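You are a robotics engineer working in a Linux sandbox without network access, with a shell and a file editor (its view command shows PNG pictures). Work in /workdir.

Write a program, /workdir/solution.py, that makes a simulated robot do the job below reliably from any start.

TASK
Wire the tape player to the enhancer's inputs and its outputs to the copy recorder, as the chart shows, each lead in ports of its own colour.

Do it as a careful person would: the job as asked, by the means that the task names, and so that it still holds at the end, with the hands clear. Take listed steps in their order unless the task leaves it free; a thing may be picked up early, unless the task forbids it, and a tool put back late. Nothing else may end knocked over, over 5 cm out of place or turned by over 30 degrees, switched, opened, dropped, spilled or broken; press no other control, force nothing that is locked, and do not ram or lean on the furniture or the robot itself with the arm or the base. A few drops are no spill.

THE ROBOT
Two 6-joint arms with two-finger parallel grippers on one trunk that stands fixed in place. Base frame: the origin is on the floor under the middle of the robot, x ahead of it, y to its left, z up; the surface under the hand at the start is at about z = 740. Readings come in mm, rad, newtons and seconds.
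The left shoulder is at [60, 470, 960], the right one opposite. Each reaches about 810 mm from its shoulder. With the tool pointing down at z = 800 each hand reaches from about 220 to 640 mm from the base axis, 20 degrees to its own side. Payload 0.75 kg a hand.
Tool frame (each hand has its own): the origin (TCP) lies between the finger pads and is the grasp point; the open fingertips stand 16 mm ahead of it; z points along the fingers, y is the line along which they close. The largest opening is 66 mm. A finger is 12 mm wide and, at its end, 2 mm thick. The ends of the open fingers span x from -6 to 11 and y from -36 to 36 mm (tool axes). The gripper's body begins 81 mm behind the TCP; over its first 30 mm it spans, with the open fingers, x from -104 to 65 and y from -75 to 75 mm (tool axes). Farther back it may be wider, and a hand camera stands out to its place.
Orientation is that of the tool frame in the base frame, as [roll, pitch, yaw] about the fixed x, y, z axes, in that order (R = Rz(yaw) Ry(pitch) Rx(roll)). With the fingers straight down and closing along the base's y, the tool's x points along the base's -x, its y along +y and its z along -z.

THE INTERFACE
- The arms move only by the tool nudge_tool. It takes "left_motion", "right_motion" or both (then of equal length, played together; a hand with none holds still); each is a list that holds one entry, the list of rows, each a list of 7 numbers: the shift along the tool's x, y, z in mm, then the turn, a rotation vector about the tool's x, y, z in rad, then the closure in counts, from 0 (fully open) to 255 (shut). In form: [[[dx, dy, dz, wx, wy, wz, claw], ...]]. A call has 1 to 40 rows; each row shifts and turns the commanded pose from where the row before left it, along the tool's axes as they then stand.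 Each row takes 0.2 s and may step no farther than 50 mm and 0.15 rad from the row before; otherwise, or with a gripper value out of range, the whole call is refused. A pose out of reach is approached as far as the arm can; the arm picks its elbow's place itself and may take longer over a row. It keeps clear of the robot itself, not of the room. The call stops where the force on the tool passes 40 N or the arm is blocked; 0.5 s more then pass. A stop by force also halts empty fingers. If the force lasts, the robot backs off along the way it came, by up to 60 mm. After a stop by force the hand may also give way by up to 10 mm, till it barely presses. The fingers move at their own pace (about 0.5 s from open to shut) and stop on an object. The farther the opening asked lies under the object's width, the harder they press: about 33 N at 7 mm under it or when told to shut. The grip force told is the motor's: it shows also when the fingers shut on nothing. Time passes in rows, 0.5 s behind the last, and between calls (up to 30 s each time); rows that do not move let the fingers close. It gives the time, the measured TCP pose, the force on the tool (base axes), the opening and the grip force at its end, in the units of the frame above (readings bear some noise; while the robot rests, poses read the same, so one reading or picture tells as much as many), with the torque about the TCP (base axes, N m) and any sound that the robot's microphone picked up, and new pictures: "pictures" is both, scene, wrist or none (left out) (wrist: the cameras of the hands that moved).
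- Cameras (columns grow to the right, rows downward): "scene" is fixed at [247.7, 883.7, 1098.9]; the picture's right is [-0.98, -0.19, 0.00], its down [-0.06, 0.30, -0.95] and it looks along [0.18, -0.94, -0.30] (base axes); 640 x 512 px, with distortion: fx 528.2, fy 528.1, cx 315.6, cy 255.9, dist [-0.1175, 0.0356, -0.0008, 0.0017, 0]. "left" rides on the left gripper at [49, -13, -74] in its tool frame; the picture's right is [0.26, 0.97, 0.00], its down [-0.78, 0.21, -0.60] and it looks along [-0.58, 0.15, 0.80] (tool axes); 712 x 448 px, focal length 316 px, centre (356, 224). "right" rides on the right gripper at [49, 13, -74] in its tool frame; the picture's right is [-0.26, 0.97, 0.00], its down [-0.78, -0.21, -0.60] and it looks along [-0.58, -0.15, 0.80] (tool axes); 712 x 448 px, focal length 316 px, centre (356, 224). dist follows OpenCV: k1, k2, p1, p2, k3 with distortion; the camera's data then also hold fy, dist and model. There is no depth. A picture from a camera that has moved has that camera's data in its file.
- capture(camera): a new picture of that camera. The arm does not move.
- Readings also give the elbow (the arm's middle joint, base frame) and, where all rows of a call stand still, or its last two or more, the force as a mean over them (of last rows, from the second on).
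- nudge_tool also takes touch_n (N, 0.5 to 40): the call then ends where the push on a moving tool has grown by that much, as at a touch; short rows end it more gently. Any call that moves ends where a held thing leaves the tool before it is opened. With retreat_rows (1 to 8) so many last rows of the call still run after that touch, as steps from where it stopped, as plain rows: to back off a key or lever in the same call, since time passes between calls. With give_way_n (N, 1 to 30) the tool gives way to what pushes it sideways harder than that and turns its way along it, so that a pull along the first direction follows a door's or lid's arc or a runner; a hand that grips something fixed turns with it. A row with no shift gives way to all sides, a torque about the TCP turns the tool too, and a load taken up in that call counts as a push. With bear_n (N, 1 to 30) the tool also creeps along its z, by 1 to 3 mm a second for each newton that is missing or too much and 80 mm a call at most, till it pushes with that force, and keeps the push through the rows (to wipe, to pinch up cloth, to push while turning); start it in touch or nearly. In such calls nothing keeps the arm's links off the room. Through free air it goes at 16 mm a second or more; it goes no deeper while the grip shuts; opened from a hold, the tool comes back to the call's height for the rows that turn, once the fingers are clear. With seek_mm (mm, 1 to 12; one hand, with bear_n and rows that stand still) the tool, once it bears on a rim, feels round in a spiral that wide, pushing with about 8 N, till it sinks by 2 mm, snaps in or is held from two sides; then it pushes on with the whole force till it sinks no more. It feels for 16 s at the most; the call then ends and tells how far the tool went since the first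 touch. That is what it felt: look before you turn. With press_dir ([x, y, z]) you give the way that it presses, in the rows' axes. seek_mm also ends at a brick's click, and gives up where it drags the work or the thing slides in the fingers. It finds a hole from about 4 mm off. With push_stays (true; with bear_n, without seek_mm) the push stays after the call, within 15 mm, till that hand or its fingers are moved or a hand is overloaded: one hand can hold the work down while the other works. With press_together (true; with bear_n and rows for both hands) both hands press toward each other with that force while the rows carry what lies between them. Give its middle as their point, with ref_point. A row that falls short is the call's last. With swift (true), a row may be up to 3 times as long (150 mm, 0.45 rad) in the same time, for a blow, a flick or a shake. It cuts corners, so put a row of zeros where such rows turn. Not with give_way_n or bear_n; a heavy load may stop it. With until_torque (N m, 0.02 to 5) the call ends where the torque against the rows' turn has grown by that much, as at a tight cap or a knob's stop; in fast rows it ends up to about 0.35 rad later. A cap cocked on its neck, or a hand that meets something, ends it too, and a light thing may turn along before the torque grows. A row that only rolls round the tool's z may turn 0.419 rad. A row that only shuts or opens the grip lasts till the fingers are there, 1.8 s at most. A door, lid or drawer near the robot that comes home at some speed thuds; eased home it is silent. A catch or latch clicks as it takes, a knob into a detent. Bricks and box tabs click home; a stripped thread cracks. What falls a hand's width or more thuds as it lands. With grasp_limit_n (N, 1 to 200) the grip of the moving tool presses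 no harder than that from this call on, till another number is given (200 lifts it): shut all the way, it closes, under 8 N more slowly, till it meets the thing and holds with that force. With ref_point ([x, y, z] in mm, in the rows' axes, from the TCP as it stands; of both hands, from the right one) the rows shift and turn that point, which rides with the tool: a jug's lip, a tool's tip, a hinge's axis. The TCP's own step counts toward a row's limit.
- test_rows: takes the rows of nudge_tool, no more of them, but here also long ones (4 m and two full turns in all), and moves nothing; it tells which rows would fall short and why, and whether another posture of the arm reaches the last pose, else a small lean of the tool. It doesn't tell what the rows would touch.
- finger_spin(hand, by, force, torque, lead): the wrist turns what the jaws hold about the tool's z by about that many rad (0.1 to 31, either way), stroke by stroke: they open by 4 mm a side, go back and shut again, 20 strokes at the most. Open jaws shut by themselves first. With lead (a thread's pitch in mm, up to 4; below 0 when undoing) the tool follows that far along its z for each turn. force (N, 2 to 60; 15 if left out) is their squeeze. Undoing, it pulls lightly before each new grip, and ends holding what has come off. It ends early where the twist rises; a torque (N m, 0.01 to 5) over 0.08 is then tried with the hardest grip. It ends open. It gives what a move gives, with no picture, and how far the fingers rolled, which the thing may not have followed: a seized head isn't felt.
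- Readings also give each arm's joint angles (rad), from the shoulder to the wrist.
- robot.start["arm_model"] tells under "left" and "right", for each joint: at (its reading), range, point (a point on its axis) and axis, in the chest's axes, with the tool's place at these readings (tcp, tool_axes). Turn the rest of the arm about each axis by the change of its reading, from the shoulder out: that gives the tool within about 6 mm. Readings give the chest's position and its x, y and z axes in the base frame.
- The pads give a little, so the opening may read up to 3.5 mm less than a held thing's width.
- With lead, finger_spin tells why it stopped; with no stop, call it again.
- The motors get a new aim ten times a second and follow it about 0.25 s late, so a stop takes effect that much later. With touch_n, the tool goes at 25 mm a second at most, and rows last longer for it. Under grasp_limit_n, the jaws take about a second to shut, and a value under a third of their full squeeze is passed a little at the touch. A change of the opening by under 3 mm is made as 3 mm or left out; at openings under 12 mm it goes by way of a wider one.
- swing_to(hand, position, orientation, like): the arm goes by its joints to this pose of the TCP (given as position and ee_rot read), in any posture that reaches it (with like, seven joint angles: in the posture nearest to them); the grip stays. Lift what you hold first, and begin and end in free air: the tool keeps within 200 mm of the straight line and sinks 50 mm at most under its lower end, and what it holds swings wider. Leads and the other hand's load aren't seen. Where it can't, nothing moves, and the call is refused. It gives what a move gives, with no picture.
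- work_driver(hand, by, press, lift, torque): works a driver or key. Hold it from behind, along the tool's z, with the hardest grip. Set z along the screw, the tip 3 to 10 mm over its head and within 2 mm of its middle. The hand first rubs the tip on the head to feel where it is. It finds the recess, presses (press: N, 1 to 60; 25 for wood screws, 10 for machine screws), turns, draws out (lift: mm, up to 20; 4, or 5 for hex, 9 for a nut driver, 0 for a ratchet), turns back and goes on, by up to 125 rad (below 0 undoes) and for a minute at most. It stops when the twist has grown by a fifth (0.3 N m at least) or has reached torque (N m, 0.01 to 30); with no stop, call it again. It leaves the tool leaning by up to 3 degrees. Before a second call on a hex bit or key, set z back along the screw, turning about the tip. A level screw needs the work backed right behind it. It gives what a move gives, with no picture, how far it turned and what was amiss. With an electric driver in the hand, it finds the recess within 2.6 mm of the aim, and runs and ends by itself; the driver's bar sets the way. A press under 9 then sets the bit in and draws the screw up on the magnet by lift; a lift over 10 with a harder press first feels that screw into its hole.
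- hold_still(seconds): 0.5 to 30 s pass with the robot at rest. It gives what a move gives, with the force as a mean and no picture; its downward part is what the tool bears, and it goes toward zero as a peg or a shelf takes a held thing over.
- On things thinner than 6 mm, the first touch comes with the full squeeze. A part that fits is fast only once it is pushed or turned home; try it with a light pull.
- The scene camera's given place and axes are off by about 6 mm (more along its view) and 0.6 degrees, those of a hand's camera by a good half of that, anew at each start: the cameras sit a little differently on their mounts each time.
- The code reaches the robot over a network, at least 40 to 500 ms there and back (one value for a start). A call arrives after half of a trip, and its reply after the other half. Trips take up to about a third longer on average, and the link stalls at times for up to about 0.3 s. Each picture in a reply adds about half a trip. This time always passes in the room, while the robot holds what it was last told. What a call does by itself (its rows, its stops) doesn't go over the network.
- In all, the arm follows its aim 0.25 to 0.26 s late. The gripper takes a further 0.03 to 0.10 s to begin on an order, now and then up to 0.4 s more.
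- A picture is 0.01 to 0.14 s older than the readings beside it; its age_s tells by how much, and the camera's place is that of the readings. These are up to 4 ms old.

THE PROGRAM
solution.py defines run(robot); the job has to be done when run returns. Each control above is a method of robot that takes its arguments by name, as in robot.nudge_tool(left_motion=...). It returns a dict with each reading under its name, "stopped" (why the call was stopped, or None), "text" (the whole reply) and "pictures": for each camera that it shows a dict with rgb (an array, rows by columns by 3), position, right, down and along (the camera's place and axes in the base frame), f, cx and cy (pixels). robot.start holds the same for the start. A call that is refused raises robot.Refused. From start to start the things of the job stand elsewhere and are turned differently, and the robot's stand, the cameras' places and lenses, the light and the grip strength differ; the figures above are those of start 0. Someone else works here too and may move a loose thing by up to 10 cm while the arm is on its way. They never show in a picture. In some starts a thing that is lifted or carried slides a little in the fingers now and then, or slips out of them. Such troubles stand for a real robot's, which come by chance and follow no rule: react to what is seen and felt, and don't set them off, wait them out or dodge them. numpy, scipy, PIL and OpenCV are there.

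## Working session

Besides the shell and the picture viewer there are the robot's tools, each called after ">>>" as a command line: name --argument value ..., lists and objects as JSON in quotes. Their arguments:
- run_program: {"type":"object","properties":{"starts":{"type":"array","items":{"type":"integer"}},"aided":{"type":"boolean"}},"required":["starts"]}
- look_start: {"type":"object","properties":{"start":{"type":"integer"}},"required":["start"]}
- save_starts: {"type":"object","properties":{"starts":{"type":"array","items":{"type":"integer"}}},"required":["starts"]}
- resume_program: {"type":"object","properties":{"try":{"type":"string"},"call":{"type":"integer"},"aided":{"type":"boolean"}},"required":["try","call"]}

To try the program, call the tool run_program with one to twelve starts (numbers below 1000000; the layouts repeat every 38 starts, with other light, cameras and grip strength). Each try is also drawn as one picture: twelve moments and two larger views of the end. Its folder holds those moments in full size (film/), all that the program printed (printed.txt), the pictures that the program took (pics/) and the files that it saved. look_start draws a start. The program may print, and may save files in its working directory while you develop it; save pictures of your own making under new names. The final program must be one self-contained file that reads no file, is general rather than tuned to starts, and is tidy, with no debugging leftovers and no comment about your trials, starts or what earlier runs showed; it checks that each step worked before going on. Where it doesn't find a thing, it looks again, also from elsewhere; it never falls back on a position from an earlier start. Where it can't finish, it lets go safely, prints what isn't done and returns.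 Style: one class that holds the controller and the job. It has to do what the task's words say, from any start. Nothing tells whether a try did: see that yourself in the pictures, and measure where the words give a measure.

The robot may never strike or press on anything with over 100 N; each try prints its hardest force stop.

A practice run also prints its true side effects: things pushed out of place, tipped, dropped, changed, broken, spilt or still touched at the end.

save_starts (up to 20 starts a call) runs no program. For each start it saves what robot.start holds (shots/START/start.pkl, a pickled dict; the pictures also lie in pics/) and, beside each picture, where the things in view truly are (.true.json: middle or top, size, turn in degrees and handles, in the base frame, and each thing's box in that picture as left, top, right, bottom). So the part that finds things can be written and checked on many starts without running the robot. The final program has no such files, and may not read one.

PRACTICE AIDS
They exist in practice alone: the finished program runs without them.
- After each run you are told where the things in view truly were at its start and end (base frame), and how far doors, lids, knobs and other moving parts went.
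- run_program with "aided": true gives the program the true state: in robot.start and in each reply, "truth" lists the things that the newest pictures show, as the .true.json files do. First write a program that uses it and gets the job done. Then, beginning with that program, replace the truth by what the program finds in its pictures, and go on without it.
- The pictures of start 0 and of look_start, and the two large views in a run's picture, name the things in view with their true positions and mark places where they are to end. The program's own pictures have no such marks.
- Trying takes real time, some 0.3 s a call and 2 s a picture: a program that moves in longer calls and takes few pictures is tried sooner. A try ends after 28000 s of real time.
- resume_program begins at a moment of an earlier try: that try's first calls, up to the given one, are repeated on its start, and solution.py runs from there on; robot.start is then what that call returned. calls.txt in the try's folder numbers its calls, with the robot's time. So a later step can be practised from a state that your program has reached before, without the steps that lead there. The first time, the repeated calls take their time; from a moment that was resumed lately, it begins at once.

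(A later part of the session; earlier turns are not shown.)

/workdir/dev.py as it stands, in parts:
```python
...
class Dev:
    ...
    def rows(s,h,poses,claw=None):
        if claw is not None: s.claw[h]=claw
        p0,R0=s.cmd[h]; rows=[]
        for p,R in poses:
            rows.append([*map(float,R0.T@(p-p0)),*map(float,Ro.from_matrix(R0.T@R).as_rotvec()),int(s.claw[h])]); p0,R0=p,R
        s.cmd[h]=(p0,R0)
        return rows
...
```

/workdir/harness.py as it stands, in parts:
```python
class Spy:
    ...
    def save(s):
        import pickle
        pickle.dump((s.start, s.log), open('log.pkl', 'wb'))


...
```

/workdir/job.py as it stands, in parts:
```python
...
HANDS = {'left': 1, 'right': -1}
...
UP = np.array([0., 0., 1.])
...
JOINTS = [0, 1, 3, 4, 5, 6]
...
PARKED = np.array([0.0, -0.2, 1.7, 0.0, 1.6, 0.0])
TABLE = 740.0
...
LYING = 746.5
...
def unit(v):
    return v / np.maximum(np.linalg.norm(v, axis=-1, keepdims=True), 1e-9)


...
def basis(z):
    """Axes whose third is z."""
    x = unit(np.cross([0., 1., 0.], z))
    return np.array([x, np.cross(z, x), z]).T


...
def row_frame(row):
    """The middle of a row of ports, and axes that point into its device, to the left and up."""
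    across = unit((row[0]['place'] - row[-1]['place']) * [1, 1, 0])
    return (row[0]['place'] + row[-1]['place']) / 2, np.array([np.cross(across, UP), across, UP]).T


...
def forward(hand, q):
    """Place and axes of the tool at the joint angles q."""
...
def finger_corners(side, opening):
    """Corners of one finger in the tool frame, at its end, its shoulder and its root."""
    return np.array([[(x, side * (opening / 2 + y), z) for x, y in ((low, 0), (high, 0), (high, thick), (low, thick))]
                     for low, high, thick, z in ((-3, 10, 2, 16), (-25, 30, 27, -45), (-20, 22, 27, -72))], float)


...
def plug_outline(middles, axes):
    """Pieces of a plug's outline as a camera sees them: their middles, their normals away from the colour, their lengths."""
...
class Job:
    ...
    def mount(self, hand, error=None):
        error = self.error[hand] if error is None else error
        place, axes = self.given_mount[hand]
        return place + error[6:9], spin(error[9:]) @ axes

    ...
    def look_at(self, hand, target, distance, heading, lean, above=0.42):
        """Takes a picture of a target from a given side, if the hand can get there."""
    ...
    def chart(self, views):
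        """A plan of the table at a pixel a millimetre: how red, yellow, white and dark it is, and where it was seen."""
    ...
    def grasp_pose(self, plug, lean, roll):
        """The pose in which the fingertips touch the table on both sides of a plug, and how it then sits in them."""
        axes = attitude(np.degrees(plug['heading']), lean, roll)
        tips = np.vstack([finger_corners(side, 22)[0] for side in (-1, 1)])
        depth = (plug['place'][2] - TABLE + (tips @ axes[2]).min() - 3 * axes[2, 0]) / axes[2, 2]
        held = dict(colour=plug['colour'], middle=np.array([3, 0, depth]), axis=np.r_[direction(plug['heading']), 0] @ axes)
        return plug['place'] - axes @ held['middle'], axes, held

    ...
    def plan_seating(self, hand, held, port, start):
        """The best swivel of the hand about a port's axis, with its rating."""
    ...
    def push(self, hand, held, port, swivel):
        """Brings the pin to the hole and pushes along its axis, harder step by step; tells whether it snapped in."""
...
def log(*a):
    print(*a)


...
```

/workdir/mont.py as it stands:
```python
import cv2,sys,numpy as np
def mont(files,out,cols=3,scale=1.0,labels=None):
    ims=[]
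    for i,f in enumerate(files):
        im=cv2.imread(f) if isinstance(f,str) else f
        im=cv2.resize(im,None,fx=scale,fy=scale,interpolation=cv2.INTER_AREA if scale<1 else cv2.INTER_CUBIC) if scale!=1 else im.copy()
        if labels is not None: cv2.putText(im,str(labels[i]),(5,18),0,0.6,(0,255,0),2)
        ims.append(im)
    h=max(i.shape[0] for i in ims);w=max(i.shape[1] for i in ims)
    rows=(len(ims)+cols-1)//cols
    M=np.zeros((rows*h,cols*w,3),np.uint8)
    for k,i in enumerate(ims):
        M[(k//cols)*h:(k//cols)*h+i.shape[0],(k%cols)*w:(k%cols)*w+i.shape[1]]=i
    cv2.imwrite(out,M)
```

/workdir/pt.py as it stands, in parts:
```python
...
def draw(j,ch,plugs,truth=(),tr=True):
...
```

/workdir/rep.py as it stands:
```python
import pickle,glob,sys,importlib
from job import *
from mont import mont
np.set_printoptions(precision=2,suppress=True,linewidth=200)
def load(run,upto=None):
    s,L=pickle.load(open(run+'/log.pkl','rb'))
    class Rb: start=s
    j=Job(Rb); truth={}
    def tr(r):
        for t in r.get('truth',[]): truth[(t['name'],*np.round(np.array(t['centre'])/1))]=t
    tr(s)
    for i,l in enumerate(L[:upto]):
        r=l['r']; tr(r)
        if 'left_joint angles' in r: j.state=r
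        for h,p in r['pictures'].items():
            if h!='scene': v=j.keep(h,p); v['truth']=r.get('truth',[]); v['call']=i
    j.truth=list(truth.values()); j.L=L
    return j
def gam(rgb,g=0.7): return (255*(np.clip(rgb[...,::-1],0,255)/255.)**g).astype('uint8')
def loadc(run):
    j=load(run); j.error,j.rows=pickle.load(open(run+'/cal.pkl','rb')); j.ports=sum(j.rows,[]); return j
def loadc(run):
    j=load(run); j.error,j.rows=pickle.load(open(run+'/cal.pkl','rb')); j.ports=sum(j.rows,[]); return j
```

View /workdir/v/p.png

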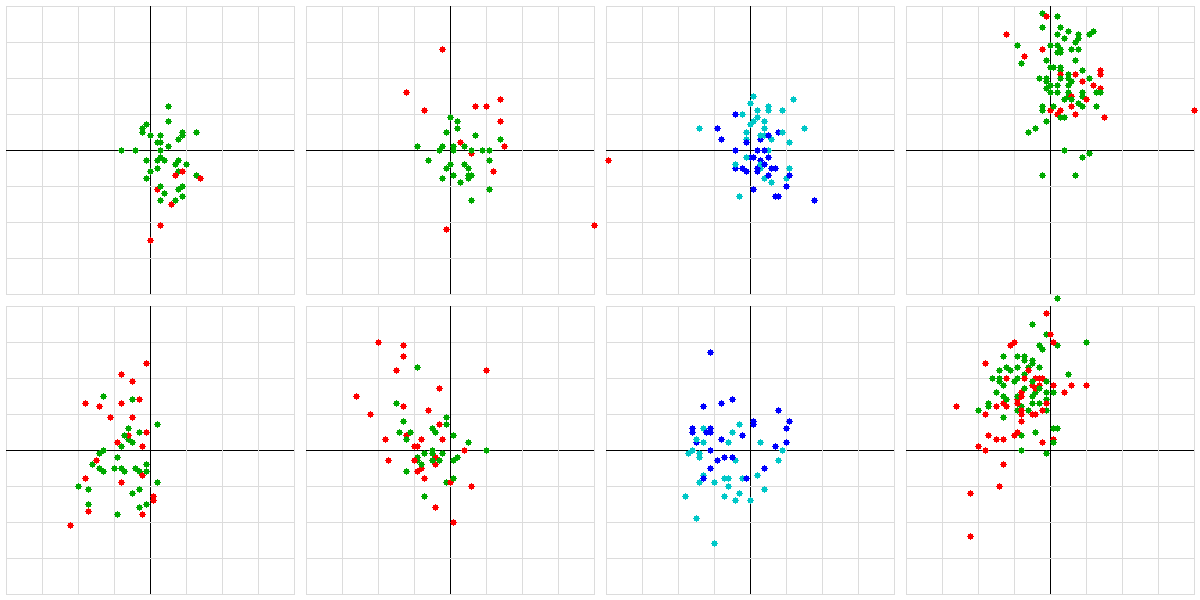

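```bash
cd /workdir && cat > ps3.py <<'E'
from rep import *
from scipy.optimize import minimize
R=pickle.load(open('v/push.pkl','rb')); D=[]; J={}
for run in sorted({r['run'] for r in R}):
    s,L=pickle.load(open(run+'/log.pkl','rb')); err,rows=pickle.load(open(run+'/cal.pkl','rb'))
    for r in R:
        if r['run']!=run: continue
        l=L[r['call']-1]; hand='left' if 'left_motion' in l['kw'] else 'right'
        p,ax=forward(hand,np.array(l['r'][hand+'_joint angles'])[JOINTS]+err[hand][:6])
        a=-UP if r['enh'] else rows[0 if hand=='left' else 3][0]['axis']
        ey=unit(ax[:,1]-a*(a@ax[:,1])); ex=np.cross(ey,a)
        off=basis(a)[:,:2]@(r['first'][:2]+r['miss'])
        dep=r['end'][2]-13 if r['ok'] else np.median(r['trail'][:3])
        ih=r['ih']; mid=ih[:3]; ty,lean=np.radians(ih[3:5])
        across=mid[0]*np.sin(lean)+mid[2]*np.cos(lean)
        D.append([r['ok'],r['enh'],HANDS[hand],r['hole'] is not None,off@ex,off@ey,dep,mid[1],26*ty,across,np.degrees(lean),(ax.T@ex)[2],r['end'][2],mid[2]])
D=np.array(D,float); np.save('v/D.npy',D)
E
python3 ps3.py; cat > ps4.py <<'E'
import numpy as np
from scipy.optimize import minimize
np.set_printoptions(precision=2,suppress=True,linewidth=200)
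D=np.load('v/D.npy'); ok,enh,side,hole,x,y,dep,my,ty,across,lean,exz,end,mz=D.T
print('ex.z',exz[enh==0].mean(),exz[enh==1].mean(),'across',across.mean(),across.std(),'corr dep',np.corrcoef([dep,across,mz])[0])
F={'x1':(0,1+0*x),'xenh':(0,enh),'xdep':(0,dep-2),'xacross':(0,across-across.mean()),'xlean':(0,(lean-37)/5),'yside':(1,side),'ysideenh':(1,side*enh),'ymy':(1,my),'yty':(1,ty),'ydep':(1,side*(dep-2))}
def fit(names,m=hole>0):
    def nll(w):
        e=np.array([x,y]).copy()
        for n,k in zip(names,w[2:]): e[F[n][0]]+=k*F[n][1]
        z=(w[0]-np.hypot(*e))/abs(w[1]); p=0.02+0.96/(1+np.exp(-z))
        return -np.where(ok>0,np.log(p),np.log(1-p))[m].sum()
    r=minimize(nll,np.r_[1.5,.5,np.zeros(len(names))]); return round(r.fun,1),r.x
print(fit([])); sel=[]
for _ in range(6):
    b=min(((fit(sel+[n]),n) for n in F if n not in sel),key=lambda t:t[0][0]); sel.append(b[1]); print(sel,b[0])
E
python3 ps4.py
```

```text
ex.z 0.7910595755986661 0.7803487766302036 across 12.172507149717987 1.2704666594617122 corr dep [1.   0.25 0.45]
(np.float64(108.1), array([1.55, 0.56]))
['ymy'] (np.float64(97.2), array([ 1.62,  0.48, -1.05]))
['ymy', 'xlean'] (np.float64(95.7), array([ 1.62,  0.46, -0.9 ,  0.28]))
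['ymy', 'xlean', 'ysideenh'] (np.float64(94.4), array([ 1.7 ,  0.47, -1.33,  0.35,  0.55]))
['ymy', 'xlean', 'ysideenh', 'yty'] (np.float64(93.4), array([ 1.72,  0.46, -1.12,  0.32,  0.61, -0.5 ]))
['ymy', 'xlean', 'ysideenh', 'yty', 'xdep'] (np.float64(90.6), array([ 2.04,  0.52, -1.25, -0.19,  0.52, -1.24, -0.5 ]))
['ymy', 'xlean', 'ysideenh', 'yty', 'xdep', 'xenh'] (np.float64(89.4), array([ 2.42,  0.56, -1.39, -0.24,  0.57, -1.66, -0.54,  0.55]))
```

```bash
cd /workdir && cat > ih2.py <<'E'
from rep import *
import re
R=pickle.load(open('v/push.pkl','rb')); ims=[];lab=[];J={}
for a in sys.argv[1:]:
    rn,v=a.split(':'); r=[r for r in R if r['run'].endswith(rn) and r['view']==int(v)][0]
    if rn not in J: J={rn:loadc(r['run'])}
    j=J[rn]; view=j.views[int(v)-1]; off,tu=j.mount(view['hand']); ih=r['ih']; ay,az=np.sin(np.radians(ih[3:5])); ax=np.array([-np.sqrt(1-ay*ay-az*az),ay,az])
    o,_,_=plug_outline(((ih[:3]-off)@tu)[None],(ax@tu)[None]); px=o[0]*view['focal']+view['centre']
    c=px.mean(0).astype(int); k=4; x0,y0=c[0]-45,c[1]-45
    im=cv2.resize(gam(view['rgb'])[y0:y0+110,x0:x0+90],None,fx=k,fy=k,interpolation=cv2.INTER_CUBIC)
    P=lambda p:tuple(np.int32((p-[x0,y0]+.5)*k).tolist())
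    for p in px: cv2.circle(im,P(p),1,(0,255,0),-1)
    for sd in(-1,1):
        f=(finger_corners(sd,view['opening'])[0]-off)@tu
        for p in f[:,:2]/f[:,2:]*view['focal']+view['centre']: cv2.circle(im,P(p),2,(255,128,0),-1)
    ims.append(im); lab.append('%s y%.1f t%.1f z%.0f'%(a,ih[1],ih[3],ih[2])); print(a,j.error[view['hand']][6:9],np.degrees(j.error[view['hand']][[0,1,2,3,4,5,9,10,11]]))
mont(ims,'v/p.png',4,1,lab)
E
python3 ih2.py 43:62 43:75 43:86 43:158 48:138 48:149 48:157 48:74
```

```text
43:62 [ 0.47 -1.38  0.79] [ 0.12  0.29 -0.07 -0.7   0.22  0.6   0.14 -0.4   0.  ]
43:75 [ 0.47 -1.38  0.79] [ 0.12  0.29 -0.07 -0.7   0.22  0.6   0.14 -0.4   0.  ]
43:86 [ 0.47 -1.38  0.79] [ 0.12  0.29 -0.07 -0.7   0.22  0.6   0.14 -0.4   0.  ]
43:158 [-0.33 -0.73 -0.83] [-0.65  0.06  0.04  2.48 -0.5  -1.09  0.1  -0.27 -0.03]
48:138 [-4.97  3.52  2.32] [ 0.93 -0.03  0.37 -0.54 -2.92 -0.62 -0.27 -0.32 -0.13]
48:149 [-4.97  3.52  2.32] [ 0.93 -0.03  0.37 -0.54 -2.92 -0.62 -0.27 -0.32 -0.13]
48:157 [-4.97  3.52  2.32] [ 0.93 -0.03  0.37 -0.54 -2.92 -0.62 -0.27 -0.32 -0.13]
48:74 [-3.67 -0.38  8.62] [-0.12 -0.38  0.26 -1.14  0.44  1.38 -0.02  0.02 -0.03]
```

View /workdir/v/p.png

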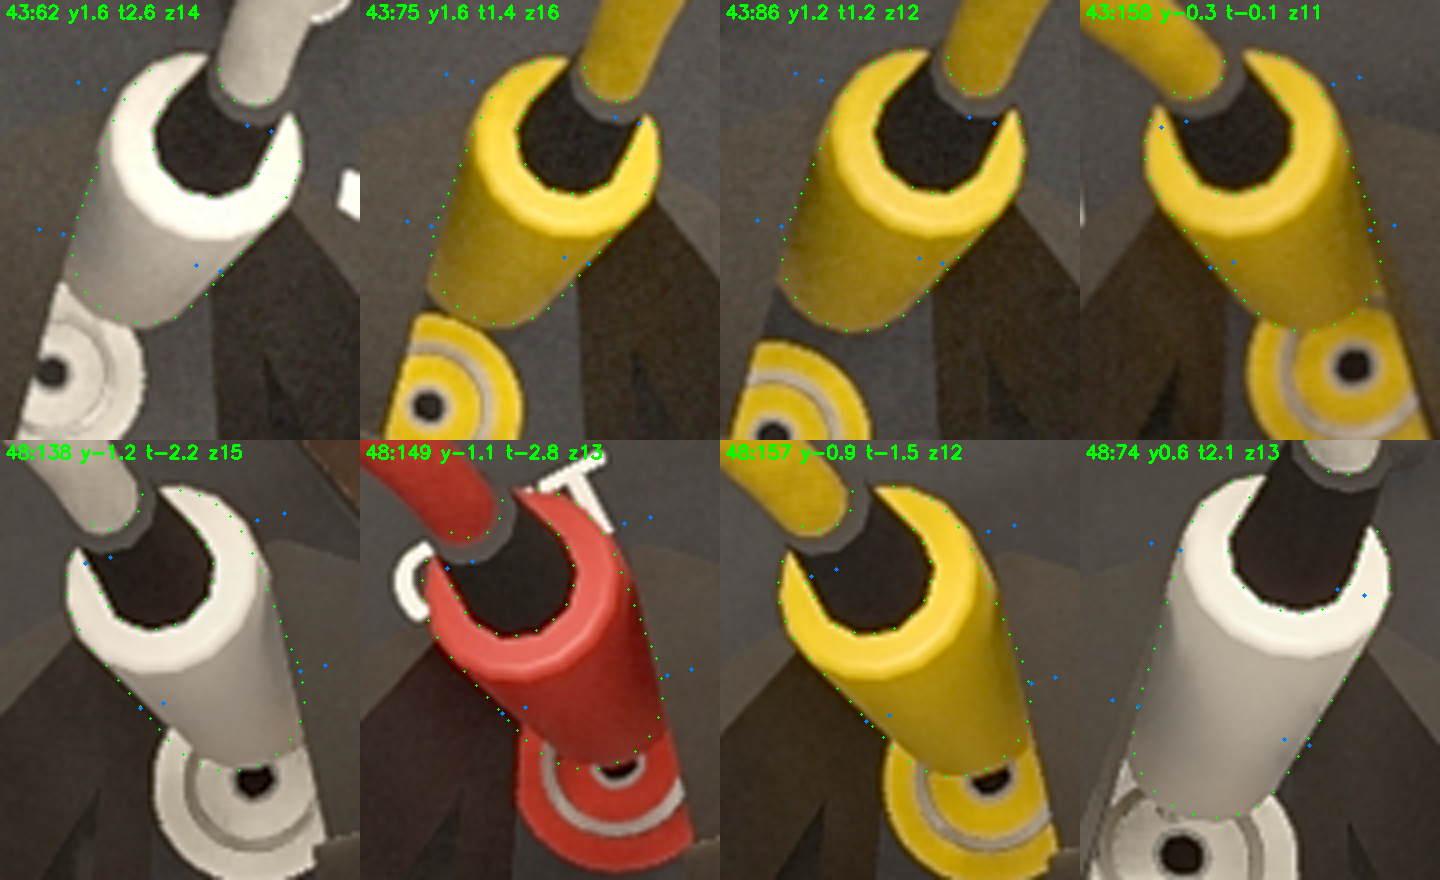

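```bash
cd /workdir && cat >> ps4.py <<'E'
import pickle
R=pickle.load(open('v/push.pkl','rb')); run=np.array([int(r['run'][-2:]) for r in R])
m=(hole>0)&~((run==43)&(side>0))&~((run==48)&(side<0))
print('without',fit([],m)); 
for n in F: print(n,fit([n],m))
for r in np.unique(run):
    print(r,*['%+.1f %+.1f dep %.1f ok %.1f |'%(my[k].mean(),ty[k].mean(),dep[k].mean(),ok[k].mean()) for s in(1,-1) for e in (0,1) for k in [(run==r)&(side==s)&(enh==e)]])
E
python3 ps4.py | tail -23
```

```text
without (np.float64(88.7), array([1.7 , 0.57]))
x1 (np.float64(88.7), array([ 1.7 ,  0.57, -0.01]))
xenh (np.float64(88.3), array([1.82, 0.59, 0.26]))
xdep (np.float64(86.6), array([ 1.8 ,  0.57, -0.28]))
xacross (np.float64(88.1), array([ 1.69,  0.56, -0.14]))
xlean (np.float64(85.4), array([1.73, 0.51, 0.39]))
yside (np.float64(88.0), array([ 1.71,  0.55, -0.2 ]))
ysideenh (np.float64(88.7), array([1.73, 0.58, 0.12]))
ymy (np.float64(86.4), array([ 1.69,  0.52, -0.72]))
yty (np.float64(85.0), array([ 1.76,  0.55, -1.05]))
ydep (np.float64(88.2), array([ 1.72,  0.57, -0.13]))
38 +0.3 +0.2 dep 0.6 ok 1.0 | +0.6 +0.3 dep 1.1 ok 0.4 | -0.1 -0.7 dep 2.6 ok 0.5 | -0.2 -0.5 dep 1.1 ok 0.3 |
39 -0.2 +0.2 dep 1.6 ok 0.6 | +0.0 +0.6 dep 1.0 ok 0.7 | -0.3 -0.3 dep 1.2 ok 0.8 | -0.3 +0.1 dep 1.9 ok 0.5 |
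40 +0.2 +0.4 dep 2.8 ok 1.0 | +0.4 +0.8 dep 1.3 ok 0.4 | -0.2 -0.6 dep 3.0 ok 0.8 | +0.1 -0.0 dep 2.5 ok 1.0 |
41 +0.2 +0.3 dep 0.9 ok 0.6 | +0.5 +0.5 dep 1.9 ok 0.8 | +0.1 -0.3 dep 0.7 ok 0.5 | +0.1 +0.1 dep 0.1 ok 0.8 |
42 +0.6 +0.5 dep 2.0 ok 1.0 | +0.6 +0.1 dep 2.5 ok 0.8 | -0.3 -0.4 dep 1.2 ok 1.0 | -0.8 -0.8 dep 2.0 ok 0.8 |
43 +1.2 +0.3 dep 3.3 ok 1.0 | +1.5 +0.8 dep 2.7 ok 0.2 | -0.6 -0.5 dep 2.4 ok 1.0 | -0.4 -0.2 dep 1.8 ok 0.8 |
44 +0.1 +0.5 dep 1.4 ok 1.0 | +0.2 +0.4 dep 0.9 ok 0.8 | -0.2 -0.1 dep 1.9 ok 0.6 | -0.6 -0.3 dep 2.6 ok 1.0 |
45 -0.2 +0.1 dep 1.3 ok 0.8 | +0.1 +0.5 dep 0.9 ok 0.5 | -0.1 -0.4 dep 2.1 ok 1.0 | -0.0 -0.2 dep 0.6 ok 0.3 |
46 +0.8 +0.4 dep 2.6 ok 1.0 | +0.9 +0.3 dep 1.4 ok 1.0 | -0.6 -0.7 dep 1.9 ok 1.0 | -0.9 -0.6 dep 2.2 ok 0.8 |
48 +0.1 +0.0 dep 1.7 ok 0.5 | +0.4 +0.5 dep 1.2 ok 0.8 | -1.0 -1.0 dep 4.5 ok 0.3 | -1.2 -1.0 dep 2.8 ok 0.2 |
50 -0.2 +0.1 dep 2.5 ok 1.0 | +0.2 +0.4 dep 1.8 ok 1.0 | -0.0 -0.3 dep 1.4 ok 0.8 | -0.2 -0.3 dep 0.8 ok 0.6 |
54 +0.1 +0.2 dep 3.3 ok 1.0 | +0.1 +0.4 dep 2.0 ok 0.8 | -0.1 -0.5 dep 1.9 ok 0.8 | -0.0 -0.2 dep 1.5 ok 0.5 |
```

```bash
cd /workdir && grep -E " plan |spot| ! |plugs|no plan|inspect|near" runs/024_start45/out.txt | tail -32 | cut -c1-150; python3 - <<'E'
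from rep import *
from pt import draw
j=loadc('runs/024_start45'); import re
ns=[int(l.split()[2]) for l in open('runs/024_start45/out.txt') if ' plugs ' in l]; print(ns)
ims=[gam(j.views[n]['rgb']) for n in (ns[-6]-3,ns[-6]-2,ns[-5]-7)]
for run in ('024_start40','024_start43','024_start50'):
    j=loadc('runs/'+run)
    for p in j.ports: p['filled']=False
    n=[int(l.split()[2]) for l in open('runs/'+run+'/out.txt') if 'surveyed' in l][0]
    V=[v for v in j.views[:n] if v['hand']=='right'][-3:]
    ims.append(draw(j,j.chart(V),[],tr=False)[100:,500:1212])
mont(ims,'v/a.png',3,0.75)
E
```

```text
546  near 122 [(array([0. , 0.4, 0. ]), 2, 1.3, 0.0)]
554   inspect 123 [ 1.9 -0.1 13.4] [ 0.4 37.2] 0.95 11.6
556   inspect 124 [ 2.2  0.5 11.8] [ 1.5 34.6] 0.87 11.6
566   inspect 125 [ 2.2  0.2 12.6] [ 1.  35.6] 0.91 11.6
577   inspect 126 [ 2.1 -0.1 13.2] [ 0.2 36. ] 0.89 11.6
587   inspect 127 [ 2.  0. 13.] [ 0.3 35.3] 0.88 11.6
599   inspect 128 [ 2.3 -0.1 13.3] [ 0.1 36.6] 0.93 11.6
616 plugs 131 
630 plugs 138 r(472,-333,345;46,191;0.06) w(642,-194,16;12,208;0.00)
630 no plan
637 plugs 141 y(486,-72,74;48,203;0.00)
637 plan yellow enh [486.4 -72.2 746.5] behind 148 0 0 shift
639  near cable 142 0 0.9449737071990966
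646  spot (16.05660403234538, array([395.8, -73.5, 746.5]), 90.0)
656 plugs 145 y(462,-75,116;51,193;0.01)
656 plan yellow enh [462.9 -75.2 746.5] behind 0 -20 -7 shift
658  near 146 [(array([-2.8, -3.7,  0. ]), -31, 1.28, 0.0)]
664 plugs 149 y(462,-72,84;54,186;0.00)
664 plan yellow enh [462.7 -72.1 746.5] behind 0 0 -7 shift
666  near 150 [(array([-0.5, -6.8,  0. ]), 6, 1.3, 0.0)]
674  spot (16.05660403234538, array([395.8, -73.5, 746.5]), 90.0)
684 plugs 153 y(422,-75,133;52,169;0.00)
684 plan yellow enh [422.2 -75.2 746.5] behind 0 32 -7 direct
686  near 154 [(array([-1.8, -2.3,  0. ]), -7, 1.29, 0.0)]
694   inspect 155 [ 2.6  0.  10.6] [-0.7 50.6] 0.87 11.6
696   inspect 156 [ 7.5 -0.   6.9] [-3.6 59.5] 0.72 11.6
708  spot (16.05660403234538, array([395.8, -73.5, 746.5]), 90.0)
718 plugs 159 y(395,-77,77;81,128;0.00) r(476,-154,261;7,-31;0.16)
718 plan yellow enh [395.3 -77.7 746.5] behind 0 42 0 direct
720  near 160 [(array([-0.1, -1.6,  0. ]), 1, 1.29, 0.0)]
729   inspect 161 [ 1.5 -0.1 14.1] [-1.2 40.6] 0.85 11.6
731   inspect 162 [ 0.9 -0.1 14.5] [-0.7 39. ] 0.88 11.6
[31, 35, 41, 47, 54, 63, 69, 80, 84, 88, 92, 96, 102, 108, 114, 121, 131, 138, 141, 145, 149, 153, 159]
```

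View /workdir/v/a.png

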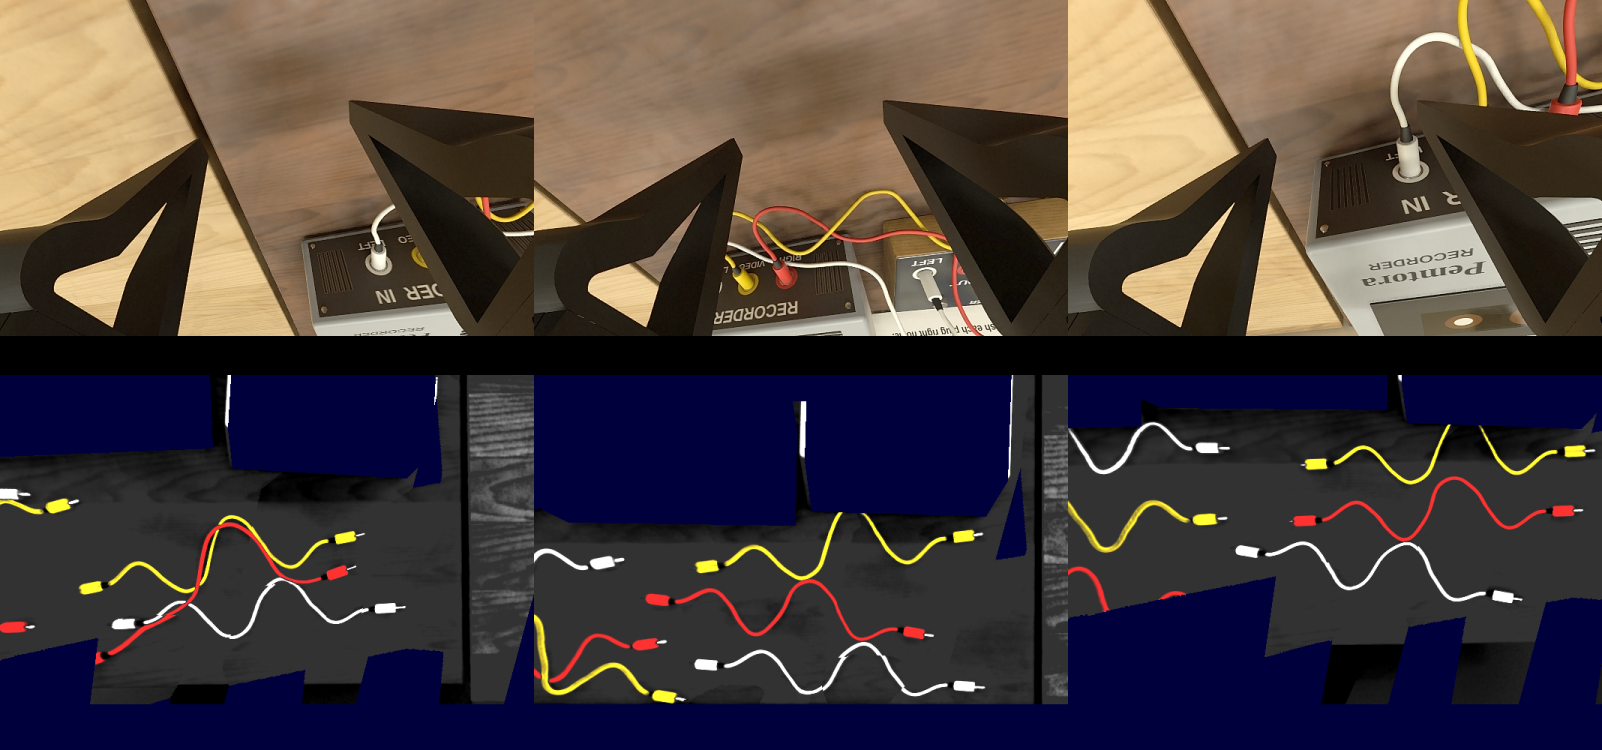

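```bash
cd /workdir && cat > cov.py <<'E'
from rep import *
ims=[]
SW=eval(sys.argv[1])
for run in sorted(glob.glob('runs/024_*')):
    s,L=pickle.load(open(run+'/log.pkl','rb')); del L
    class Rb: start=s
    j=Job(Rb); j.error,j.rows=pickle.load(open(run+'/cal.pkl','rb')); j.ports=sum(j.rows,[])
    for p in j.ports: p['filled']=False
    out=[]
    if len(sys.argv)>2:
      for p in j.ports[3:9]:
        r=[]
        for hand in HANDS:
            best=max([(j.plan_seating(hand,j.grasp_pose(dict(colour='red',place=np.array([0,0,LYING]),heading=0),lean,0)[2],p,PARKED) or (0,0))[0] for lean in (32,37,42)]); r.append(best)
        out.append('%.1f/%.1f'%tuple(r)); p['filled']=p['hand']=='left'
      print(run[-2:],j.ports[5]['place'][:2].round(),*out)
    for p in j.ports: p['filled']=True
    hand='right' if int(run[-2:])%2 else 'left'; side=HANDS[hand]; middle=row_frame(j.rows[1]+j.rows[2])[0]; V=[]
    def travel(hand,q): j.q=q
    j.travel=travel; j.look=lambda hand: dict(hand=hand,reading=j.q-j.error[hand][:6],opening=66,rgb=np.full((448,712,3),100,np.uint8),focal=316,centre=np.array([356,224]))
    for before,across,heading,lean,above in SW:
        V.append(j.look_at(hand,np.array([middle[0]-before,middle[1]+side*across,TABLE]),370,side*heading,lean,above))
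    cnt=sum(j.chart([v])[...,4] for v in V if v); im=np.dstack([np.uint8(np.minimum(cnt,3)*80)]*3)
    x=j.rows[0][1]['place'][0]
    cv2.rectangle(im,(int(700+middle[1]-side*130),int(x-290-120)),(int(700+middle[1]+side*520),int(x-120)),(0,255,0),2)
    im=im[:500][::-1,::-side]; c=int(700-side*middle[1]); im=np.pad(im,((0,0),(100,0),(0,0)))[:,max(c-480,0):c+330].copy(); cv2.putText(im,run[-2:]+str([int(v is not None) for v in V]),(5,40),0,1.2,(0,0,255),2); ims.append(im)
mont(ims,'v/a.png',4,0.4)
E
python3 cov.py "[(150,40,-90,-5,.1),(115,220,-90,-15,.1),(185,400,-90,-20,.1),(170,30,-20,-5,.1)]" 1
```

```text
38 [566. -16.] 7.9/4.9 7.9/7.3 7.4/7.9 4.9/7.9 0.0/7.6 0.0/7.6
39 [575. -75.] 7.9/7.5 7.3/7.9 0.0/7.9 0.0/7.6 0.0/7.5 0.0/7.2
40 [551.  98.] 7.5/0.0 7.6/0.0 7.8/0.0 7.9/7.4 7.8/7.9 6.6/8.0
41 [551. -57.] 8.0/7.5 7.9/7.9 6.6/7.9 0.0/7.7 0.0/7.6 0.0/7.3
42 [489.  39.] 7.9/4.9 8.1/7.1 8.0/8.0 8.0/8.0 7.5/8.0 6.0/7.8
43 [458.  32.] 7.9/6.2 8.1/7.5 8.0/7.9 8.0/8.0 7.5/8.1 7.0/7.9
44 [511.  93.] 7.5/0.0 7.6/0.0 7.9/6.6 8.0/7.9 8.0/8.0 7.6/8.1
45 [533.  -9.] 8.0/5.7 8.0/7.5 7.9/7.9 6.8/8.0 0.0/7.7 0.0/7.6
46 [527.  -0.] 7.9/5.7 8.0/7.5 7.9/7.9 6.8/8.0 4.6/7.8 0.0/7.7
48 [ 510. -114.] 8.0/8.0 6.8/8.0 0.0/7.8 0.0/7.6 0.0/7.4 0.0/7.2
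50 [612. -45.] 7.9/0.0 6.2/6.2 0.0/7.8 0.0/7.6 0.0/7.6 0.0/7.3
54 [ 520. -107.] 7.9/7.9 6.7/8.0 5.2/7.7 0.0/7.6 0.0/7.4 0.0/7.3
```

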